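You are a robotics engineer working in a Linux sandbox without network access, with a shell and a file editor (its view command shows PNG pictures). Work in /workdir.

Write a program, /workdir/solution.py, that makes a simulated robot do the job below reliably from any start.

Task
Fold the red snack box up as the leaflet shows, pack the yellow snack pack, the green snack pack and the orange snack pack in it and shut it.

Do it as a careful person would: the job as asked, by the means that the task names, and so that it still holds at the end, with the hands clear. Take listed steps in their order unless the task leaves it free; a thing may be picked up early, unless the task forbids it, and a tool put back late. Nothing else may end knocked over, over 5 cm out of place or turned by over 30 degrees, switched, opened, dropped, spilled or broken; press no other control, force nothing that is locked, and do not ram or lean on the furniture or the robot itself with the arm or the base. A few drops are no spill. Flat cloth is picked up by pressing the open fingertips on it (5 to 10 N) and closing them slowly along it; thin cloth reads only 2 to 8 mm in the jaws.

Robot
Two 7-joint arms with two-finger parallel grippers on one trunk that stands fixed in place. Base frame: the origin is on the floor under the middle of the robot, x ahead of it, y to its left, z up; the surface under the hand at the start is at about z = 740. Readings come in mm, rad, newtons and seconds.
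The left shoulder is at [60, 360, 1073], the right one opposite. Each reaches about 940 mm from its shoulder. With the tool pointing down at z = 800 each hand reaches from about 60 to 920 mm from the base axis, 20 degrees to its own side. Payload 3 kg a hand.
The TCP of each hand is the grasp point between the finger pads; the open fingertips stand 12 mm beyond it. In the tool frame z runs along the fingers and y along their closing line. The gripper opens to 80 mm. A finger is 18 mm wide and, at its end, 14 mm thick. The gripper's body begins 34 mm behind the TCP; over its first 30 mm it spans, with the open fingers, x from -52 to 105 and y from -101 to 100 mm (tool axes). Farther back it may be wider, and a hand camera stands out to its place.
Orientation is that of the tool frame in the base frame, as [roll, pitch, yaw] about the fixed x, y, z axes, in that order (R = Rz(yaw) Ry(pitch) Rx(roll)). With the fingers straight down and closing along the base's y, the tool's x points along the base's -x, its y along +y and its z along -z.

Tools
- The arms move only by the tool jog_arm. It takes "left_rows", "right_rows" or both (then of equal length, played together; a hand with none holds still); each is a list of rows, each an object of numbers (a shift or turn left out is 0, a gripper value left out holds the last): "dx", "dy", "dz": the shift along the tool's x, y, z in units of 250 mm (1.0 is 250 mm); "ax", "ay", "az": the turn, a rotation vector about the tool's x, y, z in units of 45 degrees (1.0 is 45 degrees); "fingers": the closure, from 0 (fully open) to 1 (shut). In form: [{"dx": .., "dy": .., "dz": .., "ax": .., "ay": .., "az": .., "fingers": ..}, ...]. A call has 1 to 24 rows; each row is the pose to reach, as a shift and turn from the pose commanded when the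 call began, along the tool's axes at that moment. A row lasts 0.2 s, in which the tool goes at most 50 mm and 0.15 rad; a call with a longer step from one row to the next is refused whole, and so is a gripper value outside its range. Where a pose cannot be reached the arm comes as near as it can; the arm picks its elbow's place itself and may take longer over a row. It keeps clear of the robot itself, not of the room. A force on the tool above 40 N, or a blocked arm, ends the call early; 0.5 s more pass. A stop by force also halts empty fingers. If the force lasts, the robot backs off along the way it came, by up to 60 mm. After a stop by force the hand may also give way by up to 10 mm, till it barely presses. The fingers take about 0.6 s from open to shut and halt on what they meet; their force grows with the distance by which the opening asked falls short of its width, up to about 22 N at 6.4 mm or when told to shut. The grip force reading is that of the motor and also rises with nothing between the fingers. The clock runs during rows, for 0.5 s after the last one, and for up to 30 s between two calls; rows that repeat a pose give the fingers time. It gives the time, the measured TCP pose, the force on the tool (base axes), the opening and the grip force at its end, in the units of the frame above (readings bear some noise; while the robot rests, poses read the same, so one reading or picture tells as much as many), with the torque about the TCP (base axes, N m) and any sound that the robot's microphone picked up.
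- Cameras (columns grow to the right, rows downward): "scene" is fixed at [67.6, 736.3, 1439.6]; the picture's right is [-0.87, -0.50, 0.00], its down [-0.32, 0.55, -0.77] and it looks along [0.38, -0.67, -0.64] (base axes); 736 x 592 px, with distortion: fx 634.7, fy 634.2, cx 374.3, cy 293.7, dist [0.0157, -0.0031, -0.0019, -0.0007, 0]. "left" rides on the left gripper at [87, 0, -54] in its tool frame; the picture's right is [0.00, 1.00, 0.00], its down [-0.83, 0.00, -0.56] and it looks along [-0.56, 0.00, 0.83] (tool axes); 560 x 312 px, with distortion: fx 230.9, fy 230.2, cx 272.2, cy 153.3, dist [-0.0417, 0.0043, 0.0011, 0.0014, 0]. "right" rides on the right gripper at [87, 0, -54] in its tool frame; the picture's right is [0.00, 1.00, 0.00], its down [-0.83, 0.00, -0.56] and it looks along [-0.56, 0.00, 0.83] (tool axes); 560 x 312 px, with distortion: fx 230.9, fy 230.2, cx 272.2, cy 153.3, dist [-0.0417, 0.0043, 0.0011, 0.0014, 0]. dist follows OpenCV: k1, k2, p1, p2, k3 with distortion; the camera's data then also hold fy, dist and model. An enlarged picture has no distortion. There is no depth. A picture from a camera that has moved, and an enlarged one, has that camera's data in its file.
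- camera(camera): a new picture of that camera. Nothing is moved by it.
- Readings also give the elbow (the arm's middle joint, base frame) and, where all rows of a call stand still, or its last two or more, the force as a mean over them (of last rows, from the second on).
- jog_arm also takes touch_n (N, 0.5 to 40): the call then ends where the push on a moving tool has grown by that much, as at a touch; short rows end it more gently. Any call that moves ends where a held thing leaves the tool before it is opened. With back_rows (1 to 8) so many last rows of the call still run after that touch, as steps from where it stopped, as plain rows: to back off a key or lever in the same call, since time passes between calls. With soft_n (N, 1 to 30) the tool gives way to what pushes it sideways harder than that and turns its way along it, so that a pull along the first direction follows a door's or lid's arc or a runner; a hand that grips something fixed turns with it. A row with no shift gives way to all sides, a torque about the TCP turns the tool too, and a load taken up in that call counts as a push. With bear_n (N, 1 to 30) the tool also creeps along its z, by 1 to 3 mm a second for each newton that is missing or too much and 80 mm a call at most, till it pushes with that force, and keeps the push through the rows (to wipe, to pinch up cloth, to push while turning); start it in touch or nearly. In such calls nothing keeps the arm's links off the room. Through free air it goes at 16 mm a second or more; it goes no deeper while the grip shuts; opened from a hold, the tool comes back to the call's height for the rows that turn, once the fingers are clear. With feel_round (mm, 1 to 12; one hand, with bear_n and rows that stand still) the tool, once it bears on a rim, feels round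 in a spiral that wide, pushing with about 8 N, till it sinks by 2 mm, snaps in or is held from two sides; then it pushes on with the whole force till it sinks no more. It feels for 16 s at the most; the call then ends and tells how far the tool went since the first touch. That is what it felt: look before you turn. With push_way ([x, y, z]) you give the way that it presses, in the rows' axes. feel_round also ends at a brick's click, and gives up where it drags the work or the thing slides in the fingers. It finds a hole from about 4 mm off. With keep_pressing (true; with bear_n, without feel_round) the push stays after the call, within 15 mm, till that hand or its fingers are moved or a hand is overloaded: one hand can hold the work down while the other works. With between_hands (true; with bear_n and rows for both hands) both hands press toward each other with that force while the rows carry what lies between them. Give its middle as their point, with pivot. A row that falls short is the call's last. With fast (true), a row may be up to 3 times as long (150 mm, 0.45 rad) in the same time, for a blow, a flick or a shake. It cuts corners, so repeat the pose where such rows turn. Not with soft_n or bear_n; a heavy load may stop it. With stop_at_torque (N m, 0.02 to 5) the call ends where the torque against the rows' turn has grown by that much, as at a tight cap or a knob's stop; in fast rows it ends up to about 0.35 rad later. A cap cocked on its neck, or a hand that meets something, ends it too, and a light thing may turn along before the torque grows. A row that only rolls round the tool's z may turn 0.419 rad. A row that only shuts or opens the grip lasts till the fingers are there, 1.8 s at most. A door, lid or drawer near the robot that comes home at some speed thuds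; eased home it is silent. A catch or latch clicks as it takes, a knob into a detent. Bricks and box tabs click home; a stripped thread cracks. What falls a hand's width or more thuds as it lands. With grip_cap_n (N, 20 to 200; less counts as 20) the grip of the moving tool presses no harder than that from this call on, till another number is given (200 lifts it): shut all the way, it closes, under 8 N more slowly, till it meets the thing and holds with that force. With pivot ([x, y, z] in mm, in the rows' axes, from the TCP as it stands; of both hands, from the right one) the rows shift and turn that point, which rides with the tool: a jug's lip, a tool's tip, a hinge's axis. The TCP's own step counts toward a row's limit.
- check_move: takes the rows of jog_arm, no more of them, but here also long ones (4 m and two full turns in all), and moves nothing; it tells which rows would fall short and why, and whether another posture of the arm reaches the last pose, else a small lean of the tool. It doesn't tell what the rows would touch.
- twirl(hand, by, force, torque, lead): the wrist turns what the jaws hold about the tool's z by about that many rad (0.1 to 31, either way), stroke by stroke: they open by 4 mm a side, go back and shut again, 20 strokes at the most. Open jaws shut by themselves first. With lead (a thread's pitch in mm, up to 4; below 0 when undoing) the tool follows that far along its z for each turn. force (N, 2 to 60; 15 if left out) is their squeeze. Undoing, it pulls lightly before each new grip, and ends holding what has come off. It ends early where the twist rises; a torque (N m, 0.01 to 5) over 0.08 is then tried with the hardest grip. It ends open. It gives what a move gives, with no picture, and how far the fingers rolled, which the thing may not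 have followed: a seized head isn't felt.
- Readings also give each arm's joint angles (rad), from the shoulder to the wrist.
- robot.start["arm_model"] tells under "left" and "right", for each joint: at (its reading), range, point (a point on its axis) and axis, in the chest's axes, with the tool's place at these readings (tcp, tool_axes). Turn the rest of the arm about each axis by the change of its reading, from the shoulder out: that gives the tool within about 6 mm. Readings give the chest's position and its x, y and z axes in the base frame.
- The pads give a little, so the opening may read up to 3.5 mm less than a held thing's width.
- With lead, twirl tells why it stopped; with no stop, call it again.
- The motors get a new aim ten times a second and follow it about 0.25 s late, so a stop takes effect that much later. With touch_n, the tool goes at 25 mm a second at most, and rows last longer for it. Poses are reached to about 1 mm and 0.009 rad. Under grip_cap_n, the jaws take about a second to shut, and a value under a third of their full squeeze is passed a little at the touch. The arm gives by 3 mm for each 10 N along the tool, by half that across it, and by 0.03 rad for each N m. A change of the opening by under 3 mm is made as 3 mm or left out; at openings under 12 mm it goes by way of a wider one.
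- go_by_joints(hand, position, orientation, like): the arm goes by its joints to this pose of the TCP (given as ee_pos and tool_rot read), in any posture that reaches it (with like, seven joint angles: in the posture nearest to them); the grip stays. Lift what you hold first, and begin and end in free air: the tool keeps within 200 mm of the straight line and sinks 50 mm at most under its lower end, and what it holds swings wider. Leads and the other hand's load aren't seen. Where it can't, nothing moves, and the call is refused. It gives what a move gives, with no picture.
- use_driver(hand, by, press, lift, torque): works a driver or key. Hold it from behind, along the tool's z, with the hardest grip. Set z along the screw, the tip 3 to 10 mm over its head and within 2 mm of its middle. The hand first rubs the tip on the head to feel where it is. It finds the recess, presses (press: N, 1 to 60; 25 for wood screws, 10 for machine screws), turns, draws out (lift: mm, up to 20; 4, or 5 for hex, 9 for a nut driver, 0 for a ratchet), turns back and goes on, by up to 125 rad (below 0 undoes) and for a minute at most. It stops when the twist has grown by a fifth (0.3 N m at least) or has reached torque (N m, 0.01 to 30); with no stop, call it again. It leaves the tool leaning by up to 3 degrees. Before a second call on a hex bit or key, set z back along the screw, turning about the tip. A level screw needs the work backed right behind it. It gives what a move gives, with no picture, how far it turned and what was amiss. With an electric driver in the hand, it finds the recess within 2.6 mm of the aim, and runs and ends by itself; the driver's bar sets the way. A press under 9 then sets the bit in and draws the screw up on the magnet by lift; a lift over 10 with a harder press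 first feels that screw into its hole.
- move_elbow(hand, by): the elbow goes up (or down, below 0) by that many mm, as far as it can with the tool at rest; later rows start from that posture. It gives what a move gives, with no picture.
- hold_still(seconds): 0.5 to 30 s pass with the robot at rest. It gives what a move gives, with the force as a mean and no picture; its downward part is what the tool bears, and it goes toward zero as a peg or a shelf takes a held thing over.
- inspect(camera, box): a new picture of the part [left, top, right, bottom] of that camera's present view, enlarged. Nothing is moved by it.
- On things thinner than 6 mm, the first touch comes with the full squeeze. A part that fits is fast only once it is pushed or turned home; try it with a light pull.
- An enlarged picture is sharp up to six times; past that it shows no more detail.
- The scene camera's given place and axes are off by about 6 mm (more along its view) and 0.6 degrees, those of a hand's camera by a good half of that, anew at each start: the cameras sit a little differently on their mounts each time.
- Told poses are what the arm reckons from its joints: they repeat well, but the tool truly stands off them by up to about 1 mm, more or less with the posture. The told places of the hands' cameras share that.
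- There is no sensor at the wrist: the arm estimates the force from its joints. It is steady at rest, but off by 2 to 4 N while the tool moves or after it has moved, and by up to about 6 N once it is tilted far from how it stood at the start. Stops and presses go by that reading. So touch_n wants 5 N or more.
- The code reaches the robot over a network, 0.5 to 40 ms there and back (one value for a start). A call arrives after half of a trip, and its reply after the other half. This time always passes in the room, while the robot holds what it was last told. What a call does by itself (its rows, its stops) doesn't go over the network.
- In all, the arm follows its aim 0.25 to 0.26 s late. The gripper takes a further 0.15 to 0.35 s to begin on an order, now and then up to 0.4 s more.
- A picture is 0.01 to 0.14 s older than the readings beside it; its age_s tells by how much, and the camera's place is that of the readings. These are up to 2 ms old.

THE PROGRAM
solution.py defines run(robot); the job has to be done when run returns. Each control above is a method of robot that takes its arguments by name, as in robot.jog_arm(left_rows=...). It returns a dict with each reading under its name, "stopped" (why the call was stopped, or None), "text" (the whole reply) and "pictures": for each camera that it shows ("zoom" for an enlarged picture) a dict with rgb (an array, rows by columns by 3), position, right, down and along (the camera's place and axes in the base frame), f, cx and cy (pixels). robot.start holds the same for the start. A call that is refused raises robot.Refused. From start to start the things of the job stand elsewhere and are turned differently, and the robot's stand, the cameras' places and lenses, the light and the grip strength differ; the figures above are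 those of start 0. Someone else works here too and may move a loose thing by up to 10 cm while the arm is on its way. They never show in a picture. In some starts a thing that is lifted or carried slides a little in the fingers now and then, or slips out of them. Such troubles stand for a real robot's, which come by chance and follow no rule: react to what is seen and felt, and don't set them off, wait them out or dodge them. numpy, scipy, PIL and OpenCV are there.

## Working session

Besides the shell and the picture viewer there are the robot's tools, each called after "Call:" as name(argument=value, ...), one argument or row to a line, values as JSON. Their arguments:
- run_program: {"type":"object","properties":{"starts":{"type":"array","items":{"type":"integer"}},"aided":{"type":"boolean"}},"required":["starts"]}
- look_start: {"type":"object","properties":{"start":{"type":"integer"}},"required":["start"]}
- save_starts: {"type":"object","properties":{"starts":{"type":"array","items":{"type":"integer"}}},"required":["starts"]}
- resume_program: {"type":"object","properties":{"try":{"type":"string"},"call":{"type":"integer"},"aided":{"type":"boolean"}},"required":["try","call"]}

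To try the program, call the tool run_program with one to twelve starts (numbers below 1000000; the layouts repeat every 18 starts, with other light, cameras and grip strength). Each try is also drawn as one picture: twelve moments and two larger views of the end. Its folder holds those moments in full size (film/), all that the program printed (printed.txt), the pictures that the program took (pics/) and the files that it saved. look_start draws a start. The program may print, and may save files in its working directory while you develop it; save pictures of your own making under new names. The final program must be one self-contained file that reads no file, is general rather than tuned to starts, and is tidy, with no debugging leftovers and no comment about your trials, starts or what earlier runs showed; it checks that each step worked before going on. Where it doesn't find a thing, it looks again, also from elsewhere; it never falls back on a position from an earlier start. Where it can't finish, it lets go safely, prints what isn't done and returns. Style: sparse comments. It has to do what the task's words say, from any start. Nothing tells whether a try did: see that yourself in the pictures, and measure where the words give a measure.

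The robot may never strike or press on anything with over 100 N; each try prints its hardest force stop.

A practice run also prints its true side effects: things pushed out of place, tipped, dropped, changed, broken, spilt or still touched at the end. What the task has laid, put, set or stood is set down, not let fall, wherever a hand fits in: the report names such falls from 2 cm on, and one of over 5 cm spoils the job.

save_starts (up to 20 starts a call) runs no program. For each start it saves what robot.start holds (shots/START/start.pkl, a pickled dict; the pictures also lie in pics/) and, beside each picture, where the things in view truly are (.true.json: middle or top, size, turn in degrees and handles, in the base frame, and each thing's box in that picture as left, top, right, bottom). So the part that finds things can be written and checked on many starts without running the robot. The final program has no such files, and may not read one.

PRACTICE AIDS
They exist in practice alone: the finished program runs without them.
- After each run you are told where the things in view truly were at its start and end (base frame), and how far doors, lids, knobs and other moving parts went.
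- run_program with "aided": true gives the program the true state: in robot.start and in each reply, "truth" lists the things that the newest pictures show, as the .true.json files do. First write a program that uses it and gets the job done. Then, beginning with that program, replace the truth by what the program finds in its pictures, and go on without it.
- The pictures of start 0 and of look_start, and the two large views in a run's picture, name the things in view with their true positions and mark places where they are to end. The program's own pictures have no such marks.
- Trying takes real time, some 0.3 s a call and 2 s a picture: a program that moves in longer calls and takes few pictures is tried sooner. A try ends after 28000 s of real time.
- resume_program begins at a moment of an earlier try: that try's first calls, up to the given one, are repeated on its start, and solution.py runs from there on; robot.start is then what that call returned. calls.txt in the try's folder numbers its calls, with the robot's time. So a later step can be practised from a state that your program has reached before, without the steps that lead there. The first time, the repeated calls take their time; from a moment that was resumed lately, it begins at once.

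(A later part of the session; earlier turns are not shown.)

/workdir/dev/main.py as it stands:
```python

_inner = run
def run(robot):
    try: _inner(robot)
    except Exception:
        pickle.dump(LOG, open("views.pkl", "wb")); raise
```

Call:
run_program(
  starts=[1,2,3,5,6,7],
  aided=true,
)

```text
start 1: the program ran to its end; ended at 29 s after 21 calls; force stops 0; side effects: none; picture: runs/063_start1/film.png
truly, at the start (base frame, mm): red snack box middle [436.0, 122.0, 753.0], turned 0.0 degrees; yellow snack pack middle [596.0, -211.0, 762.0], turned 39.0 degrees; red snack box inside top [436.0, 123.0, 755.0], turned 0.0 degrees; green snack pack middle [434.0, -172.0, 762.0], turned -92.0 degrees; orange snack pack middle [322.0, -156.0, 762.0], turned -100.0 degrees; red snack box right back ear middle [548.0, 237.0, 753.0], turned to 0.0 degrees (shut 90.0, open 0.0); red snack box back wall middle [437.0, 238.0, 753.0], turned to -0.0 degrees (shut 90.0, open 0.0); red snack box right side middle [547.0, 121.0, 753.0], turned to 0.0 degrees (shut 90.0, open 0.0); order box board middle [436.0, 128.0, 746.0], turned -90.0 degrees; red snack box right lid wing middle [539.0, 351.0, 753.0], turned to 0.0 degrees (shut 90.0, open 0.0); red snack box lid middle [438.0, 349.0, 753.0], turned to 0.0 degrees (shut 90.0, open 0.0); red snack box left back ear middle [326.0, 238.0, 753.0], turned to 0.0 degrees (shut 90.0, open 0.0); red snack box left side middle [325.0, 123.0, 753.0], turned to 0.0 degrees (shut 90.0, open 0.0); red snack box right front ear middle [546.0, 3.0, 753.0], turned to -0.0 degrees (shut 90.0, open 0.0); red snack box front wall middle [435.0, 5.0, 753.0], turned to -0.0 degrees (shut 90.0, open 0.0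); red snack box left lid wing middle [337.0, 353.0, 753.0], turned to 0.0 degrees (shut 90.0, open 0.0)
truly, at the end (base frame, mm): red snack box middle [436.0, 122.0, 753.0], turned 0.0 degrees; yellow snack pack middle [596.0, -211.0, 762.0], turned 39.0 degrees; red snack box inside top [436.0, 123.0, 755.0], turned 0.0 degrees; green snack pack middle [434.0, -172.0, 762.0], turned -92.0 degrees; orange snack pack middle [322.0, -156.0, 762.0], turned -100.0 degrees; red snack box lid flap middle [439.0, 455.0, 753.0], turned to 0.0 degrees (shut 90.0, open 0.0); red snack box lid middle [438.0, 349.0, 753.0], turned to 0.0 degrees (shut 90.0, open 0.0); red snack box left lid wing middle [337.0, 353.0, 753.0], turned to 0.0 degrees (shut 90.0, open 0.0); red snack box right lid wing middle [539.0, 351.0, 753.0], turned to 0.0 degrees (shut 90.0, open 0.0); red snack box back wall middle [437.0, 238.0, 753.0], turned to -0.0 degrees (shut 90.0, open 0.0); red snack box left back ear middle [326.0, 238.0, 753.0], turned to 0.0 degrees (shut 90.0, open 0.0); red snack box right back ear middle [548.0, 237.0, 753.0], turned to 0.0 degrees (shut 90.0, open 0.0); red snack box inner wall middle [435.0, -50.0, 753.0], turned to 0.0 degrees (shut 90.0, open 0.0); red snack box wall top middle [435.0, -22.0, 753.0], turned to -0.0 degrees (shut 90.0, open 0.0); red snack box front wall middle [435.0, 5.0, 753.0], turned to -0.0 degrees (shut 90.0, open 0.0)
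truly, parts that move: red snack box right back ear turns from 90 (shut) to 0 (open) degrees: 0 at the start, 0 to 0 on the way, 0 at the end; red snack box back wall turns from 90 (shut) to 0 (open) degrees: -0 at the start, -0 to -0 on the way, -0 at the end; red snack box right side turns from 90 (shut) to 0 (open) degrees: 0 at the start, 0 to 0 on the way, 0 at the end; red snack box right lid wing turns from 90 (shut) to 0 (open) degrees: 0 at the start, 0 to 0 on the way, 0 at the end; red snack box lid turns from 90 (shut) to 0 (open) degrees: 0 at the start, 0 to 0 on the way, 0 at the end; red snack box left back ear turns from 90 (shut) to 0 (open) degrees: 0 at the start, 0 to 0 on the way, 0 at the end; red snack box left side turns from 90 (shut) to 0 (open) degrees: 0 at the start, 0 to 0 on the way, 0 at the end; red snack box right front ear turns from 90 (shut) to 0 (open) degrees: -0 at the start, -0 to -0 on the way, -0 at the end
Stopped: the box is not to be made out. Not done: find the blank, draw the blank clear, fold the sides, fold the ears, lock the front wall, pack the s
end t=29 box 436,122,753 y0 t0 nBE=0 fBE=0 FW=-0 WT=-0 IW=0 BW=-0 LID=0 nW=0 fW=0 FL=0

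start 2: the program ran to its end; ended at 920 s after 446 calls; force stops 0; side effects: none; picture: runs/063_start2/film.png
truly, at the start (base frame, mm): red snack box middle [447.0, 275.0, 753.0], turned -5.0 degrees; yellow snack pack middle [596.0, -65.0, 762.0], turned -53.0 degrees; red snack box inside top [447.0, 277.0, 755.0], turned -5.0 degrees; green snack pack middle [489.0, -92.0, 762.0], turned -92.0 degrees; orange snack pack middle [359.0, -80.0, 762.0], turned -108.0 degrees; red snack box right back ear middle [568.0, 380.0, 753.0], turned to 0.0 degrees (shut 90.0, open 0.0); red snack box right lid wing middle [569.0, 495.0, 753.0], turned to 0.0 degrees (shut 90.0, open 0.0); red snack box back wall middle [458.0, 391.0, 753.0], turned to -0.0 degrees (shut 90.0, open 0.0); red snack box lid middle [468.0, 502.0, 753.0], turned to 0.0 degrees (shut 90.0, open 0.0); red snack box inner wall middle [431.0, 104.0, 753.0], turned to 0.0 degrees (shut 90.0, open 0.0); red snack box wall top middle [433.0, 132.0, 753.0], turned to -0.0 degrees (shut 90.0, open 0.0); red snack box right side middle [558.0, 265.0, 753.0], turned to 0.0 degrees (shut 90.0, open 0.0); red snack box right front ear middle [546.0, 148.0, 753.0], turned to -0.0 degrees (shut 90.0, open 0.0); red snack box left lid wing middle [368.0, 514.0, 753.0], turned to 0.0 degrees (shut 90.0, open 0.0); red snack box left back ear middle [347.0, 401.0, 753.0], turned to 0.0 degrees (shut 90.0, open 0.0); red snack box lid flap middle [478.0, 608.0, 753.0], turned to -0.0 degrees (shut 90.0, open 0.0)
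truly, at the end (base frame, mm): red snack box middle [420.0, -55.0, 753.0], turned -1.0 degrees; red snack box inside top [420.0, -53.0, 755.0], turned -1.0 degrees; red snack box wall top middle [419.0, -144.0, 803.0], turned to 86.0 degrees (shut 90.0, open 0.0); red snack box front wall middle [419.0, -147.0, 778.0], turned to 89.4 degrees (shut 90.0, open 0.0); red snack box inner wall middle [419.0, -140.0, 779.0], turned to 93.1 degrees (shut 90.0, open 0.0); red snack box lid flap middle [419.0, -135.0, 776.0], turned to 85.2 degrees (shut 90.0, open 0.0); red snack box lid middle [420.0, -48.0, 799.0], turned to 94.5 degrees (shut 90.0, open 0.0); red snack box right side middle [507.0, -56.0, 778.0], turned to 90.5 degrees (shut 90.0, open 0.0); red snack box right lid wing middle [501.0, -52.0, 780.0], turned to 93.7 degrees (shut 90.0, open 0.0); red snack box left side middle [334.0, -54.0, 778.0], turned to 89.7 degrees (shut 90.0, open 0.0); red snack box left lid wing middle [338.0, -50.0, 780.0], turned to 90.1 degrees (shut 90.0, open 0.0); order box board middle [490.0, 208.0, 746.0], turned -90.0 degrees
truly, parts that move: red snack box right back ear turns from 90 (shut) to 0 (open) degrees: 0 at the start, -60 to 152.9 on the way, 89.5 at the end; red snack box right lid wing turns from 90 (shut) to 0 (open) degrees: 0 at the start, 0 to 161.9 on the way, 93.7 at the end; red snack box back wall turns from 90 (shut) to 0 (open) degrees: -0 at the start, -0.6 to 90.5 on the way, 87.6 at the end; red snack box lid turns from 90 (shut) to 0 (open) degrees: 0 at the start, 0 to 94.5 on the way, 94.5 at the end; red snack box inner wall turns from 90 (shut) to 0 (open) degrees: 0 at the start, -0.5 to 102.5 on the way, 93.1 at the end; red snack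 box wall top turns from 90 (shut) to 0 (open) degrees: -0 at the start, -0.1 to 98.4 on the way, 86 at the end; red snack box right side turns from 90 (shut) to 0 (open) degrees: 0 at the start, 0 to 155.1 on the way, 90.5 at the end; red snack box right front ear turns from 90 (shut) to 0 (open) degrees: -0 at the start, -52.4 to 153.6 on the way, 89.6 at the end
turn the ears in: out of reach
FAIL call 125 t=284 box 423,239,754 y-4 t0 
pack the green pack: stopped in row 4 (right hand): the held thing left the tool; the commanded pose is now the measured one
FAIL call 246 t=516 box 417,147,753 y0 t0  bw~-0
Stopped: the box is not to be made out. Not done: shut the lid.
end t=920 box 420,-55,753 y-1 t0 nS=90 fS=90 nFE=90 fFE=90 FW=89 WT=86 IW=93 LID=94 nW=90 fW=94 FL=85 bw~88

start 3: the program ran to its end; ended at 865 s after 420 calls; force stops 0; side effects: none; picture: runs/063_start3/film.png
truly, at the start (base frame, mm): red snack box middle [432.0, 202.0, 753.0], turned 0.0 degrees; yellow snack pack middle [563.0, -95.0, 762.0], turned -63.0 degrees; red snack box inside top [432.0, 203.0, 755.0], turned 0.0 degrees; green snack pack middle [431.0, -92.0, 762.0], turned -92.0 degrees; orange snack pack middle [294.0, -81.0, 762.0], turned -100.0 degrees; red snack box right back ear middle [543.0, 317.0, 753.0], turned to 0.0 degrees (shut 90.0, open 0.0); red snack box right side middle [543.0, 201.0, 753.0], turned to 0.0 degrees (shut 90.0, open 0.0); red snack box right lid wing middle [533.0, 432.0, 753.0], turned to 0.0 degrees (shut 90.0, open 0.0); red snack box back wall middle [432.0, 318.0, 753.0], turned to -0.0 degrees (shut 90.0, open 0.0); order box board middle [432.0, 208.0, 746.0], turned -90.0 degrees; red snack box lid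 middle [432.0, 429.0, 753.0], turned to 0.0 degrees (shut 90.0, open 0.0); order box leaflet middle [800.0, 113.0, 873.0], turned -72.0 degrees; red snack box right front ear middle [542.0, 84.0, 753.0], turned to -0.0 degrees (shut 90.0, open 0.0); red snack box left back ear middle [321.0, 318.0, 753.0], turned to 0.0 degrees (shut 90.0, open 0.0); red snack box front wall middle [431.0, 85.0, 753.0], turned to -0.0 degrees (shut 90.0, open 0.0); red snack box lid flap middle [432.0, 535.0, 753.0], turned to 0.0 degrees (shut 90.0, open 0.0)
truly, at the end (base frame, mm): red snack box middle [440.0, -53.0, 753.0], turned -1.0 degrees; red snack box inside top [440.0, -52.0, 755.0], turned -1.0 degrees; red snack box wall top middle [439.0, -142.0, 803.0], turned to 85.5 degrees (shut 90.0, open 0.0); red snack box front wall middle [439.0, -145.0, 778.0], turned to 89.4 degrees (shut 90.0, open 0.0); red snack box inner wall middle [439.0, -138.0, 779.0], turned to 93.6 degrees (shut 90.0, open 0.0); red snack box lid flap middle [439.0, -133.0, 776.0], turned to 85.2 degrees (shut 90.0, open 0.0); red snack box lid middle [440.0, -46.0, 799.0], turned to 94.6 degrees (shut 90.0, open 0.0); red snack box right side middle [527.0, -54.0, 778.0], turned to 90.6 degrees (shut 90.0, open 0.0); red snack box right lid wing middle [521.0, -50.0, 780.0], turned to 95.1 degrees (shut 90.0, open 0.0); red snack box left side middle [354.0, -52.0, 778.0], turned to 91.2 degrees (shut 90.0, open 0.0); red snack box left lid wing middle [359.0, -48.0, 780.0], turned to 90.2 degrees (shut 90.0, open 0.0); order box board middle [432.0, 209.0, 746.0], turned -90.0 degrees
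truly, parts that move: red snack box right back ear turns from 90 (shut) to 0 (open) degrees: 0 at the start, -60.7 to 153.5 on the way, 89.5 at the end; red snack box right side turns from 90 (shut) to 0 (open) degrees: 0 at the start, 0 to 155.3 on the way, 90.6 at the end; red snack box right lid wing turns from 90 (shut) to 0 (open) degrees: 0 at the start, 0 to 164.2 on the way, 95.1 at the end; red snack box back wall turns from 90 (shut) to 0 (open) degrees: -0 at the start, -0.3 to 90.5 on the way, 87.6 at the end; red snack box lid turns from 90 (shut) to 0 (open) degrees: 0 at the start, 0 to 94.6 on the way, 94.6 at the end; red snack box right front ear turns from 90 (shut) to 0 (open) degrees: -0 at the start, -52.7 to 152.3 on the way, 89.6 at the end; red snack box left back ear turns from 90 (shut) to 0 (open) degrees: 0 at the start, -70 to 154.6 on the way, 89.6 at the end; red snack box front wall turns from 90 (shut) to 0 (open) degrees: -0 at the start, -0 to 90.5 on the way, 89.4 at the end
end t=865 box 440,-53,753 y-1 t0 nS=91 fS=91 nFE=90 fFE=90 FW=89 WT=86 IW=94 LID=95 nW=90 fW=95 FL=85 bw~88

start 5: the program ran to its end; ended at 602 s after 304 calls; force stops 0; side effects: none; picture: runs/063_start5/film.png
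truly, at the start (base frame, mm): red snack box middle [636.0, 153.0, 753.0], turned -1.0 degrees; yellow snack pack middle [758.0, -195.0, 762.0], turned 14.0 degrees; red snack box inside top [636.0, 155.0, 755.0], turned -1.0 degrees; green snack pack middle [720.0, -82.0, 762.0], turned 11.0 degrees; orange snack pack middle [479.0, -183.0, 762.0], turned -68.0 degrees; red snack box left side middle [525.0, 154.0, 753.0], turned to 0.0 degrees (shut 90.0, open 0.0); red snack box left back ear middle [526.0, 270.0, 753.0], turned to 0.0 degrees (shut 90.0, open 0.0); red snack box left front ear middle [524.0, 37.0, 753.0], turned to -0.0 degrees (shut 90.0, open 0.0); order box board middle [636.0, 160.0, 746.0], turned -91.0 degrees; red snack box back wall middle [637.0, 270.0, 753.0], turned to -0.0 degrees (shut 90.0, open 0.0); red snack box front wall middle [635.0, 37.0, 753.0], turned to -0.0 degrees (shut 90.0, open 0.0); red snack box inner wall middle [635.0, -18.0, 753.0], turned to 0.0 degrees (shut 90.0, open 0.0); red snack box wall top middle [635.0, 9.0, 753.0], turned to -0.0 degrees (shut 90.0, open 0.0); red snack box left lid wing middle [537.0, 385.0, 753.0], turned to 0.0 degrees (shut 90.0, open 0.0); red snack box right side middle [747.0, 152.0, 753.0], turned to 0.0 degrees (shut 90.0, open 0.0); red snack box lid middle [638.0, 381.0, 753.0], turned to 0.0 degrees (shut 90.0, open 0.0)
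truly, at the end (base frame, mm): red snack box middle [580.0, 152.0, 753.0], turned -1.0 degrees; yellow snack pack middle [578.0, 112.0, 765.0], turned -2.0 degrees; red snack box inside top [580.0, 153.0, 755.0], turned -1.0 degrees; green snack pack middle [580.0, 154.0, 765.0], turned -2.0 degrees; orange snack pack middle [582.0, 213.0, 765.0], turned -1.0 degrees; red snack box left lid wing middle [483.0, 384.0, 754.0], turned to 0.1 degrees (shut 90.0, open 0.0); red snack box lid flap middle [586.0, 485.0, 754.0], turned to 0.1 degrees (shut 90.0, open 0.0); red snack box lid middle [584.0, 379.0, 753.0], turned to -0.0 degrees (shut 90.0, open 0.0); red snack box left back ear middle [523.0, 242.0, 777.0], turned to 88.6 degrees (shut 90.0, open 0.0); red snack box back wall middle [582.0, 268.0, 753.0], turned to 0.0 degrees (shut 90.0, open 0.0); red snack box right lid wing middle [686.0, 380.0, 754.0], turned to 0.3 degrees (shut 90.0, open 0.0); red snack box right back ear middle [641.0, 240.0, 778.0], turned to 88.3 degrees (shut 90.0, open 0.0); red snack box left side middle [494.0, 153.0, 778.0], turned to 91.4 degrees (shut 90.0, open 0.0)
truly, parts that move: red snack box left side turns from 90 (shut) to 0 (open) degrees: 0 at the start, 0 to 158 on the way, 91.4 at the end; red snack box left back ear turns from 90 (shut) to 0 (open) degrees: 0 at the start, -69.3 to 152.9 on the way, 88.6 at the end; red snack box left front ear turns from 90 (shut) to 0 (open) degrees: -0 at the start, -69.3 to 153.9 on the way, 89.6 at the end; red snack box back wall turns from 90 (shut) to 0 (open) degrees: -0 at the start, -1.1 to 1.1 on the way, 0 at the end; red snack box front wall turns from 90 (shut) to 0 (open) degrees: -0 at the start, -0 to 90.5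 on the way, 89.4 at the end; red snack box inner wall turns from 90 (shut) to 0 (open) degrees: 0 at the start, -0.6 to 109.3 on the way, 93 at the end; red snack box wall top turns from 90 (shut) to 0 (open) degrees: -0 at the start, -0.1 to 98.3 on the way, 86.2 at the end; red snack box left lid wing turns from 90 (shut) to 0 (open) degrees: 0 at the start, 0 to 0.1 on the way, 0.1 at the end
stand the near side up: out of reach
FAIL call 52 t=100 box 579,152,753 y-1 t0 nS=91 nFE=-36 nBE=-36
push the orange pack home: out of reach
FAIL call 272 t=554 box 580,152,753 y-1 t0 
push the orange pack home: out of reach
FAIL call 281 t=571 box 580,152,753 y-1 t0 
push the orange pack home: out of reach
FAIL call 290 t=587 box 580,152,753 y-1 t0 
Stopped: could not push the orange pack home. Not done: pack the snacks, fold the wings and the flap, shut the lid.
end t=602 box 580,152,753 y-1 t0 nS=91 nBE=89 fBE=88 BW=0 LID=-0 nW=0 fW=0 FL=0

start 6: the program ran to its end; ended at 809 s after 383 calls; force stops 1, the hardest at 40 N; side effects: none; picture: runs/063_start6/film.png
truly, at the start (base frame, mm): red snack box middle [538.0, 97.0, 753.0], turned 0.0 degrees; yellow snack pack middle [701.0, -179.0, 762.0], turned -23.0 degrees; red snack box inside top [538.0, 99.0, 755.0], turned 0.0 degrees; green snack pack middle [539.0, -196.0, 762.0], turned -92.0 degrees; orange snack pack middle [438.0, -204.0, 762.0], turned 179.0 degrees; red snack box back wall middle [538.0, 213.0, 753.0], turned to -0.0 degrees (shut 90.0, open 0.0); red snack box right back ear middle [649.0, 213.0, 753.0], turned to 0.0 degrees (shut 90.0, open 0.0); red snack box lid middle [537.0, 324.0, 753.0], turned to 0.0 degrees (shut 90.0, open 0.0); red snack box right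 lid wing middle [638.0, 328.0, 753.0], turned to 0.0 degrees (shut 90.0, open 0.0); red snack box right side middle [649.0, 97.0, 753.0], turned to 0.0 degrees (shut 90.0, open 0.0); order box board middle [538.0, 104.0, 746.0], turned -90.0 degrees; red snack box left back ear middle [427.0, 212.0, 753.0], turned to 0.0 degrees (shut 90.0, open 0.0); red snack box left lid wing middle [436.0, 327.0, 753.0], turned to 0.0 degrees (shut 90.0, open 0.0); order box leaflet middle [839.0, 162.0, 873.0], turned -91.0 degrees; red snack box lid flap middle [537.0, 431.0, 753.0], turned to 0.0 degrees (shut 90.0, open 0.0); red snack box left side middle [427.0, 97.0, 753.0], turned to 0.0 degrees (shut 90.0, open 0.0)
truly, at the end (base frame, mm): red snack box middle [475.0, -79.0, 753.0], turned -1.0 degrees; red snack box inside top [475.0, -77.0, 755.0], turned -1.0 degrees; red snack box wall top middle [474.0, -168.0, 803.0], turned to 85.9 degrees (shut 90.0, open 0.0); red snack box front wall middle [474.0, -171.0, 778.0], turned to 89.4 degrees (shut 90.0, open 0.0); red snack box inner wall middle [474.0, -164.0, 779.0], turned to 93.2 degrees (shut 90.0, open 0.0); red snack box lid flap middle [474.0, -159.0, 776.0], turned to 85.8 degrees (shut 90.0, open 0.0); red snack box lid middle [475.0, -72.0, 799.0], turned to 94.0 degrees (shut 90.0, open 0.0); red snack box left side middle [389.0, -78.0, 778.0], turned to 91.3 degrees (shut 90.0, open 0.0); red snack box left lid wing middle [393.0, -74.0, 780.0], turned to 90.1 degrees (shut 90.0, open 0.0); red snack box right side middle [561.0, -80.0, 778.0], turned to 90.2 degrees (shut 90.0, open 0.0); red snack box right lid wing middle [555.0, -76.0, 780.0], turned to 94.6 degrees (shut 90.0, open 0.0);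 red snack box back wall middle [475.0, 13.0, 778.0], turned to 88.1 degrees (shut 90.0, open 0.0)
truly, parts that move: red snack box back wall turns from 90 (shut) to 0 (open) degrees: -0 at the start, -0.4 to 90.5 on the way, 88.1 at the end; red snack box right back ear turns from 90 (shut) to 0 (open) degrees: 0 at the start, -59.2 to 152.5 on the way, 89.5 at the end; red snack box lid turns from 90 (shut) to 0 (open) degrees: 0 at the start, 0 to 94 on the way, 94 at the end; red snack box right lid wing turns from 90 (shut) to 0 (open) degrees: 0 at the start, 0 to 163.3 on the way, 94.6 at the end; red snack box right side turns from 90 (shut) to 0 (open) degrees: 0 at the start, 0 to 154.9 on the way, 90.2 at the end; red snack box left back ear turns from 90 (shut) to 0 (open) degrees: 0 at the start, -69.8 to 153.4 on the way, 89.5 at the end; red snack box left lid wing turns from 90 (shut) to 0 (open) degrees: 0 at the start, 0 to 160 on the way, 90.1 at the end; red snack box lid flap turns from 90 (shut) to 0 (open) degrees: 0 at the start, 0 to 128.9 on the way, 85.8 at the end
   ! t=508.5 stopped in row 12 (right hand): the force on the tool passed its limit at 40 N  L[ 0.2 -0.6 -0.8] R[ 0.3 -0.5  1.7]
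end t=809 box 475,-79,753 y-1 t0 nS=91 fS=90 nFE=90 fFE=90 FW=89 WT=86 IW=93 LID=94 nW=90 fW=95 FL=86 bw~88

start 7: the program ran to its end; ended at 884 s after 427 calls; force stops 2, the hardest at 45 N; side effects: none; picture: runs/063_start7/film.png
truly, at the start (base frame, mm): red snack box middle [445.0, 163.0, 753.0], turned 0.0 degrees; yellow snack pack middle [530.0, -130.0, 762.0], turned -87.0 degrees; red snack box inside top [445.0, 165.0, 755.0], turned 0.0 degrees; green snack pack middle [626.0, -151.0, 758.0], turned -90.0 degrees; orange snack pack middle [452.0, -127.0, 762.0], turned -100.0 degrees; red snack box right side middle [556.0, 163.0, 753.0], turned to 0.0 degrees (shut 90.0, open 0.0); red snack box right back ear middle [556.0, 279.0, 753.0], turned to 0.0 degrees (shut 90.0, open 0.0); order box board middle [445.0, 170.0, 746.0], turned -90.0 degrees; red snack box back wall middle [445.0, 280.0, 753.0], turned to -0.0 degrees (shut 90.0, open 0.0); red snack box inner wall middle [445.0, -8.0, 753.0], turned to 0.0 degrees (shut 90.0, open 0.0); red snack box right front ear middle [556.0, 46.0, 753.0], turned to -0.0 degrees (shut 90.0, open 0.0); order box leaflet middle [789.0, 134.0, 873.0], turned -96.0 degrees; red snack box front wall middle [445.0, 47.0, 753.0], turned to -0.0 degrees (shut 90.0, open 0.0); red snack box wall top middle [445.0, 19.0, 753.0], turned to 0.0 degrees (shut 90.0, open 0.0); red snack box right lid wing middle [546.0, 394.0, 753.0], turned to 0.0 degrees (shut 90.0, open 0.0); red snack box left side middle [334.0, 163.0, 753.0], turned to 0.0 degrees (shut 90.0, open 0.0)
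truly, at the end (base frame, mm): red snack box middle [456.0, -80.0, 753.0], turned -1.0 degrees; red snack box inside top [456.0, -78.0, 755.0], turned -1.0 degrees; red snack box wall top middle [455.0, -168.0, 803.0], turned to 84.4 degrees (shut 90.0, open 0.0); red snack box front wall middle [455.0, -171.0, 778.0], turned to 89.4 degrees (shut 90.0, open 0.0); red snack box inner wall middle [455.0, -164.0, 779.0], turned to 94.8 degrees (shut 90.0, open 0.0); red snack box left front ear middle [398.0, -167.0, 777.0], turned to 89.6 degrees (shut 90.0, open 0.0); red snack box lid flap middle [455.0, -160.0, 776.0], turned to 85.1 degrees (shut 90.0, open 0.0); red snack box lid middle [456.0, -73.0, 799.0], turned to 94.6 degrees (shut 90.0, open 0.0); red snack box left side middle [370.0, -79.0, 778.0], turned to 91.4 degrees (shut 90.0, open 0.0); red snack box left lid wing middle [374.0, -74.0, 780.0], turned to 90.0 degrees (shut 90.0, open 0.0); red snack box right side middle [542.0, -81.0, 778.0], turned to 90.3 degrees (shut 90.0, open 0.0); red snack box right lid wing middle [536.0, -76.0, 780.0], turned to 94.8 degrees (shut 90.0, open 0.0); order box board middle [445.0, 170.0, 746.0], turned -90.0 degrees; red snack box back wall middle [457.0, 13.0, 778.0], turned to 87.6 degrees (shut 90.0, open 0.0)
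truly, parts that move: red snack box right side turns from 90 (shut) to 0 (open) degrees: 0 at the start, 0 to 155 on the way, 90.3 at the end; red snack box right back ear turns from 90 (shut) to 0 (open) degrees: 0 at the start, -59.8 to 152.5 on the way, 89.5 at the end; red snack box back wall turns from 90 (shut) to 0 (open) degrees: -0 at the start, -0.9 to 90.5 on the way, 87.6 at the end; red snack box inner wall turns from 90 (shut) to 0 (open) degrees: 0 at the start, -1.4 to 109.7 on the way, 94.8 at the end; red snack box right front ear turns from 90 (shut) to 0 (open) degrees: -0 at the start, -52.7 to 154.5 on the way, 89.6 at the end; red snack box front wall turns from 90 (shut) to 0 (open) degrees: -0 at the start, -0 to 90.6 on the way, 89.4 at the end; red snack box wall top turns from 90 (shut) to 0 (open) degrees: 0 at the start, -0.1 to 98.6 on the way, 84.4 at the end; red snack box right lid wing turns from 90 (shut) to 0 (open) degrees: 0 at the start, 0 to 163.6 on the way, 94.8 at the end
   ! t=50.7 stopped in row 10 (left hand): the force on the tool passed its limit at 40 N  L[-0.6  1.8 -2.7] R[0.  0.4 1. ]
draw the blank clear: stopped in row 10 (left hand): the force on the tool passed its limit at 40 N (the readings are from after the stop); the comman
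FAIL call 33 t=51 box 397,154,753 y0 t0 
   ! t=342.6 stopped in row 9 (left hand): the force on the tool passed its limit at 45 N  L[ 0.  -0.2 -2.5] R[0.9 0.3 0.1]
lock the front wall: stopped in row 9 (left hand): the force on the tool passed its limit at 45 N (the readings are from after the stop); the commande
FAIL call 157 t=343 box 401,158,754 y-1 t0 FW=4 WT=18 IW=2
end t=884 box 456,-80,753 y-1 t0 nS=91 fS=90 nFE=90 fFE=90 FW=89 WT=84 IW=95 LID=95 nW=90 fW=95 FL=85 bw~88
```

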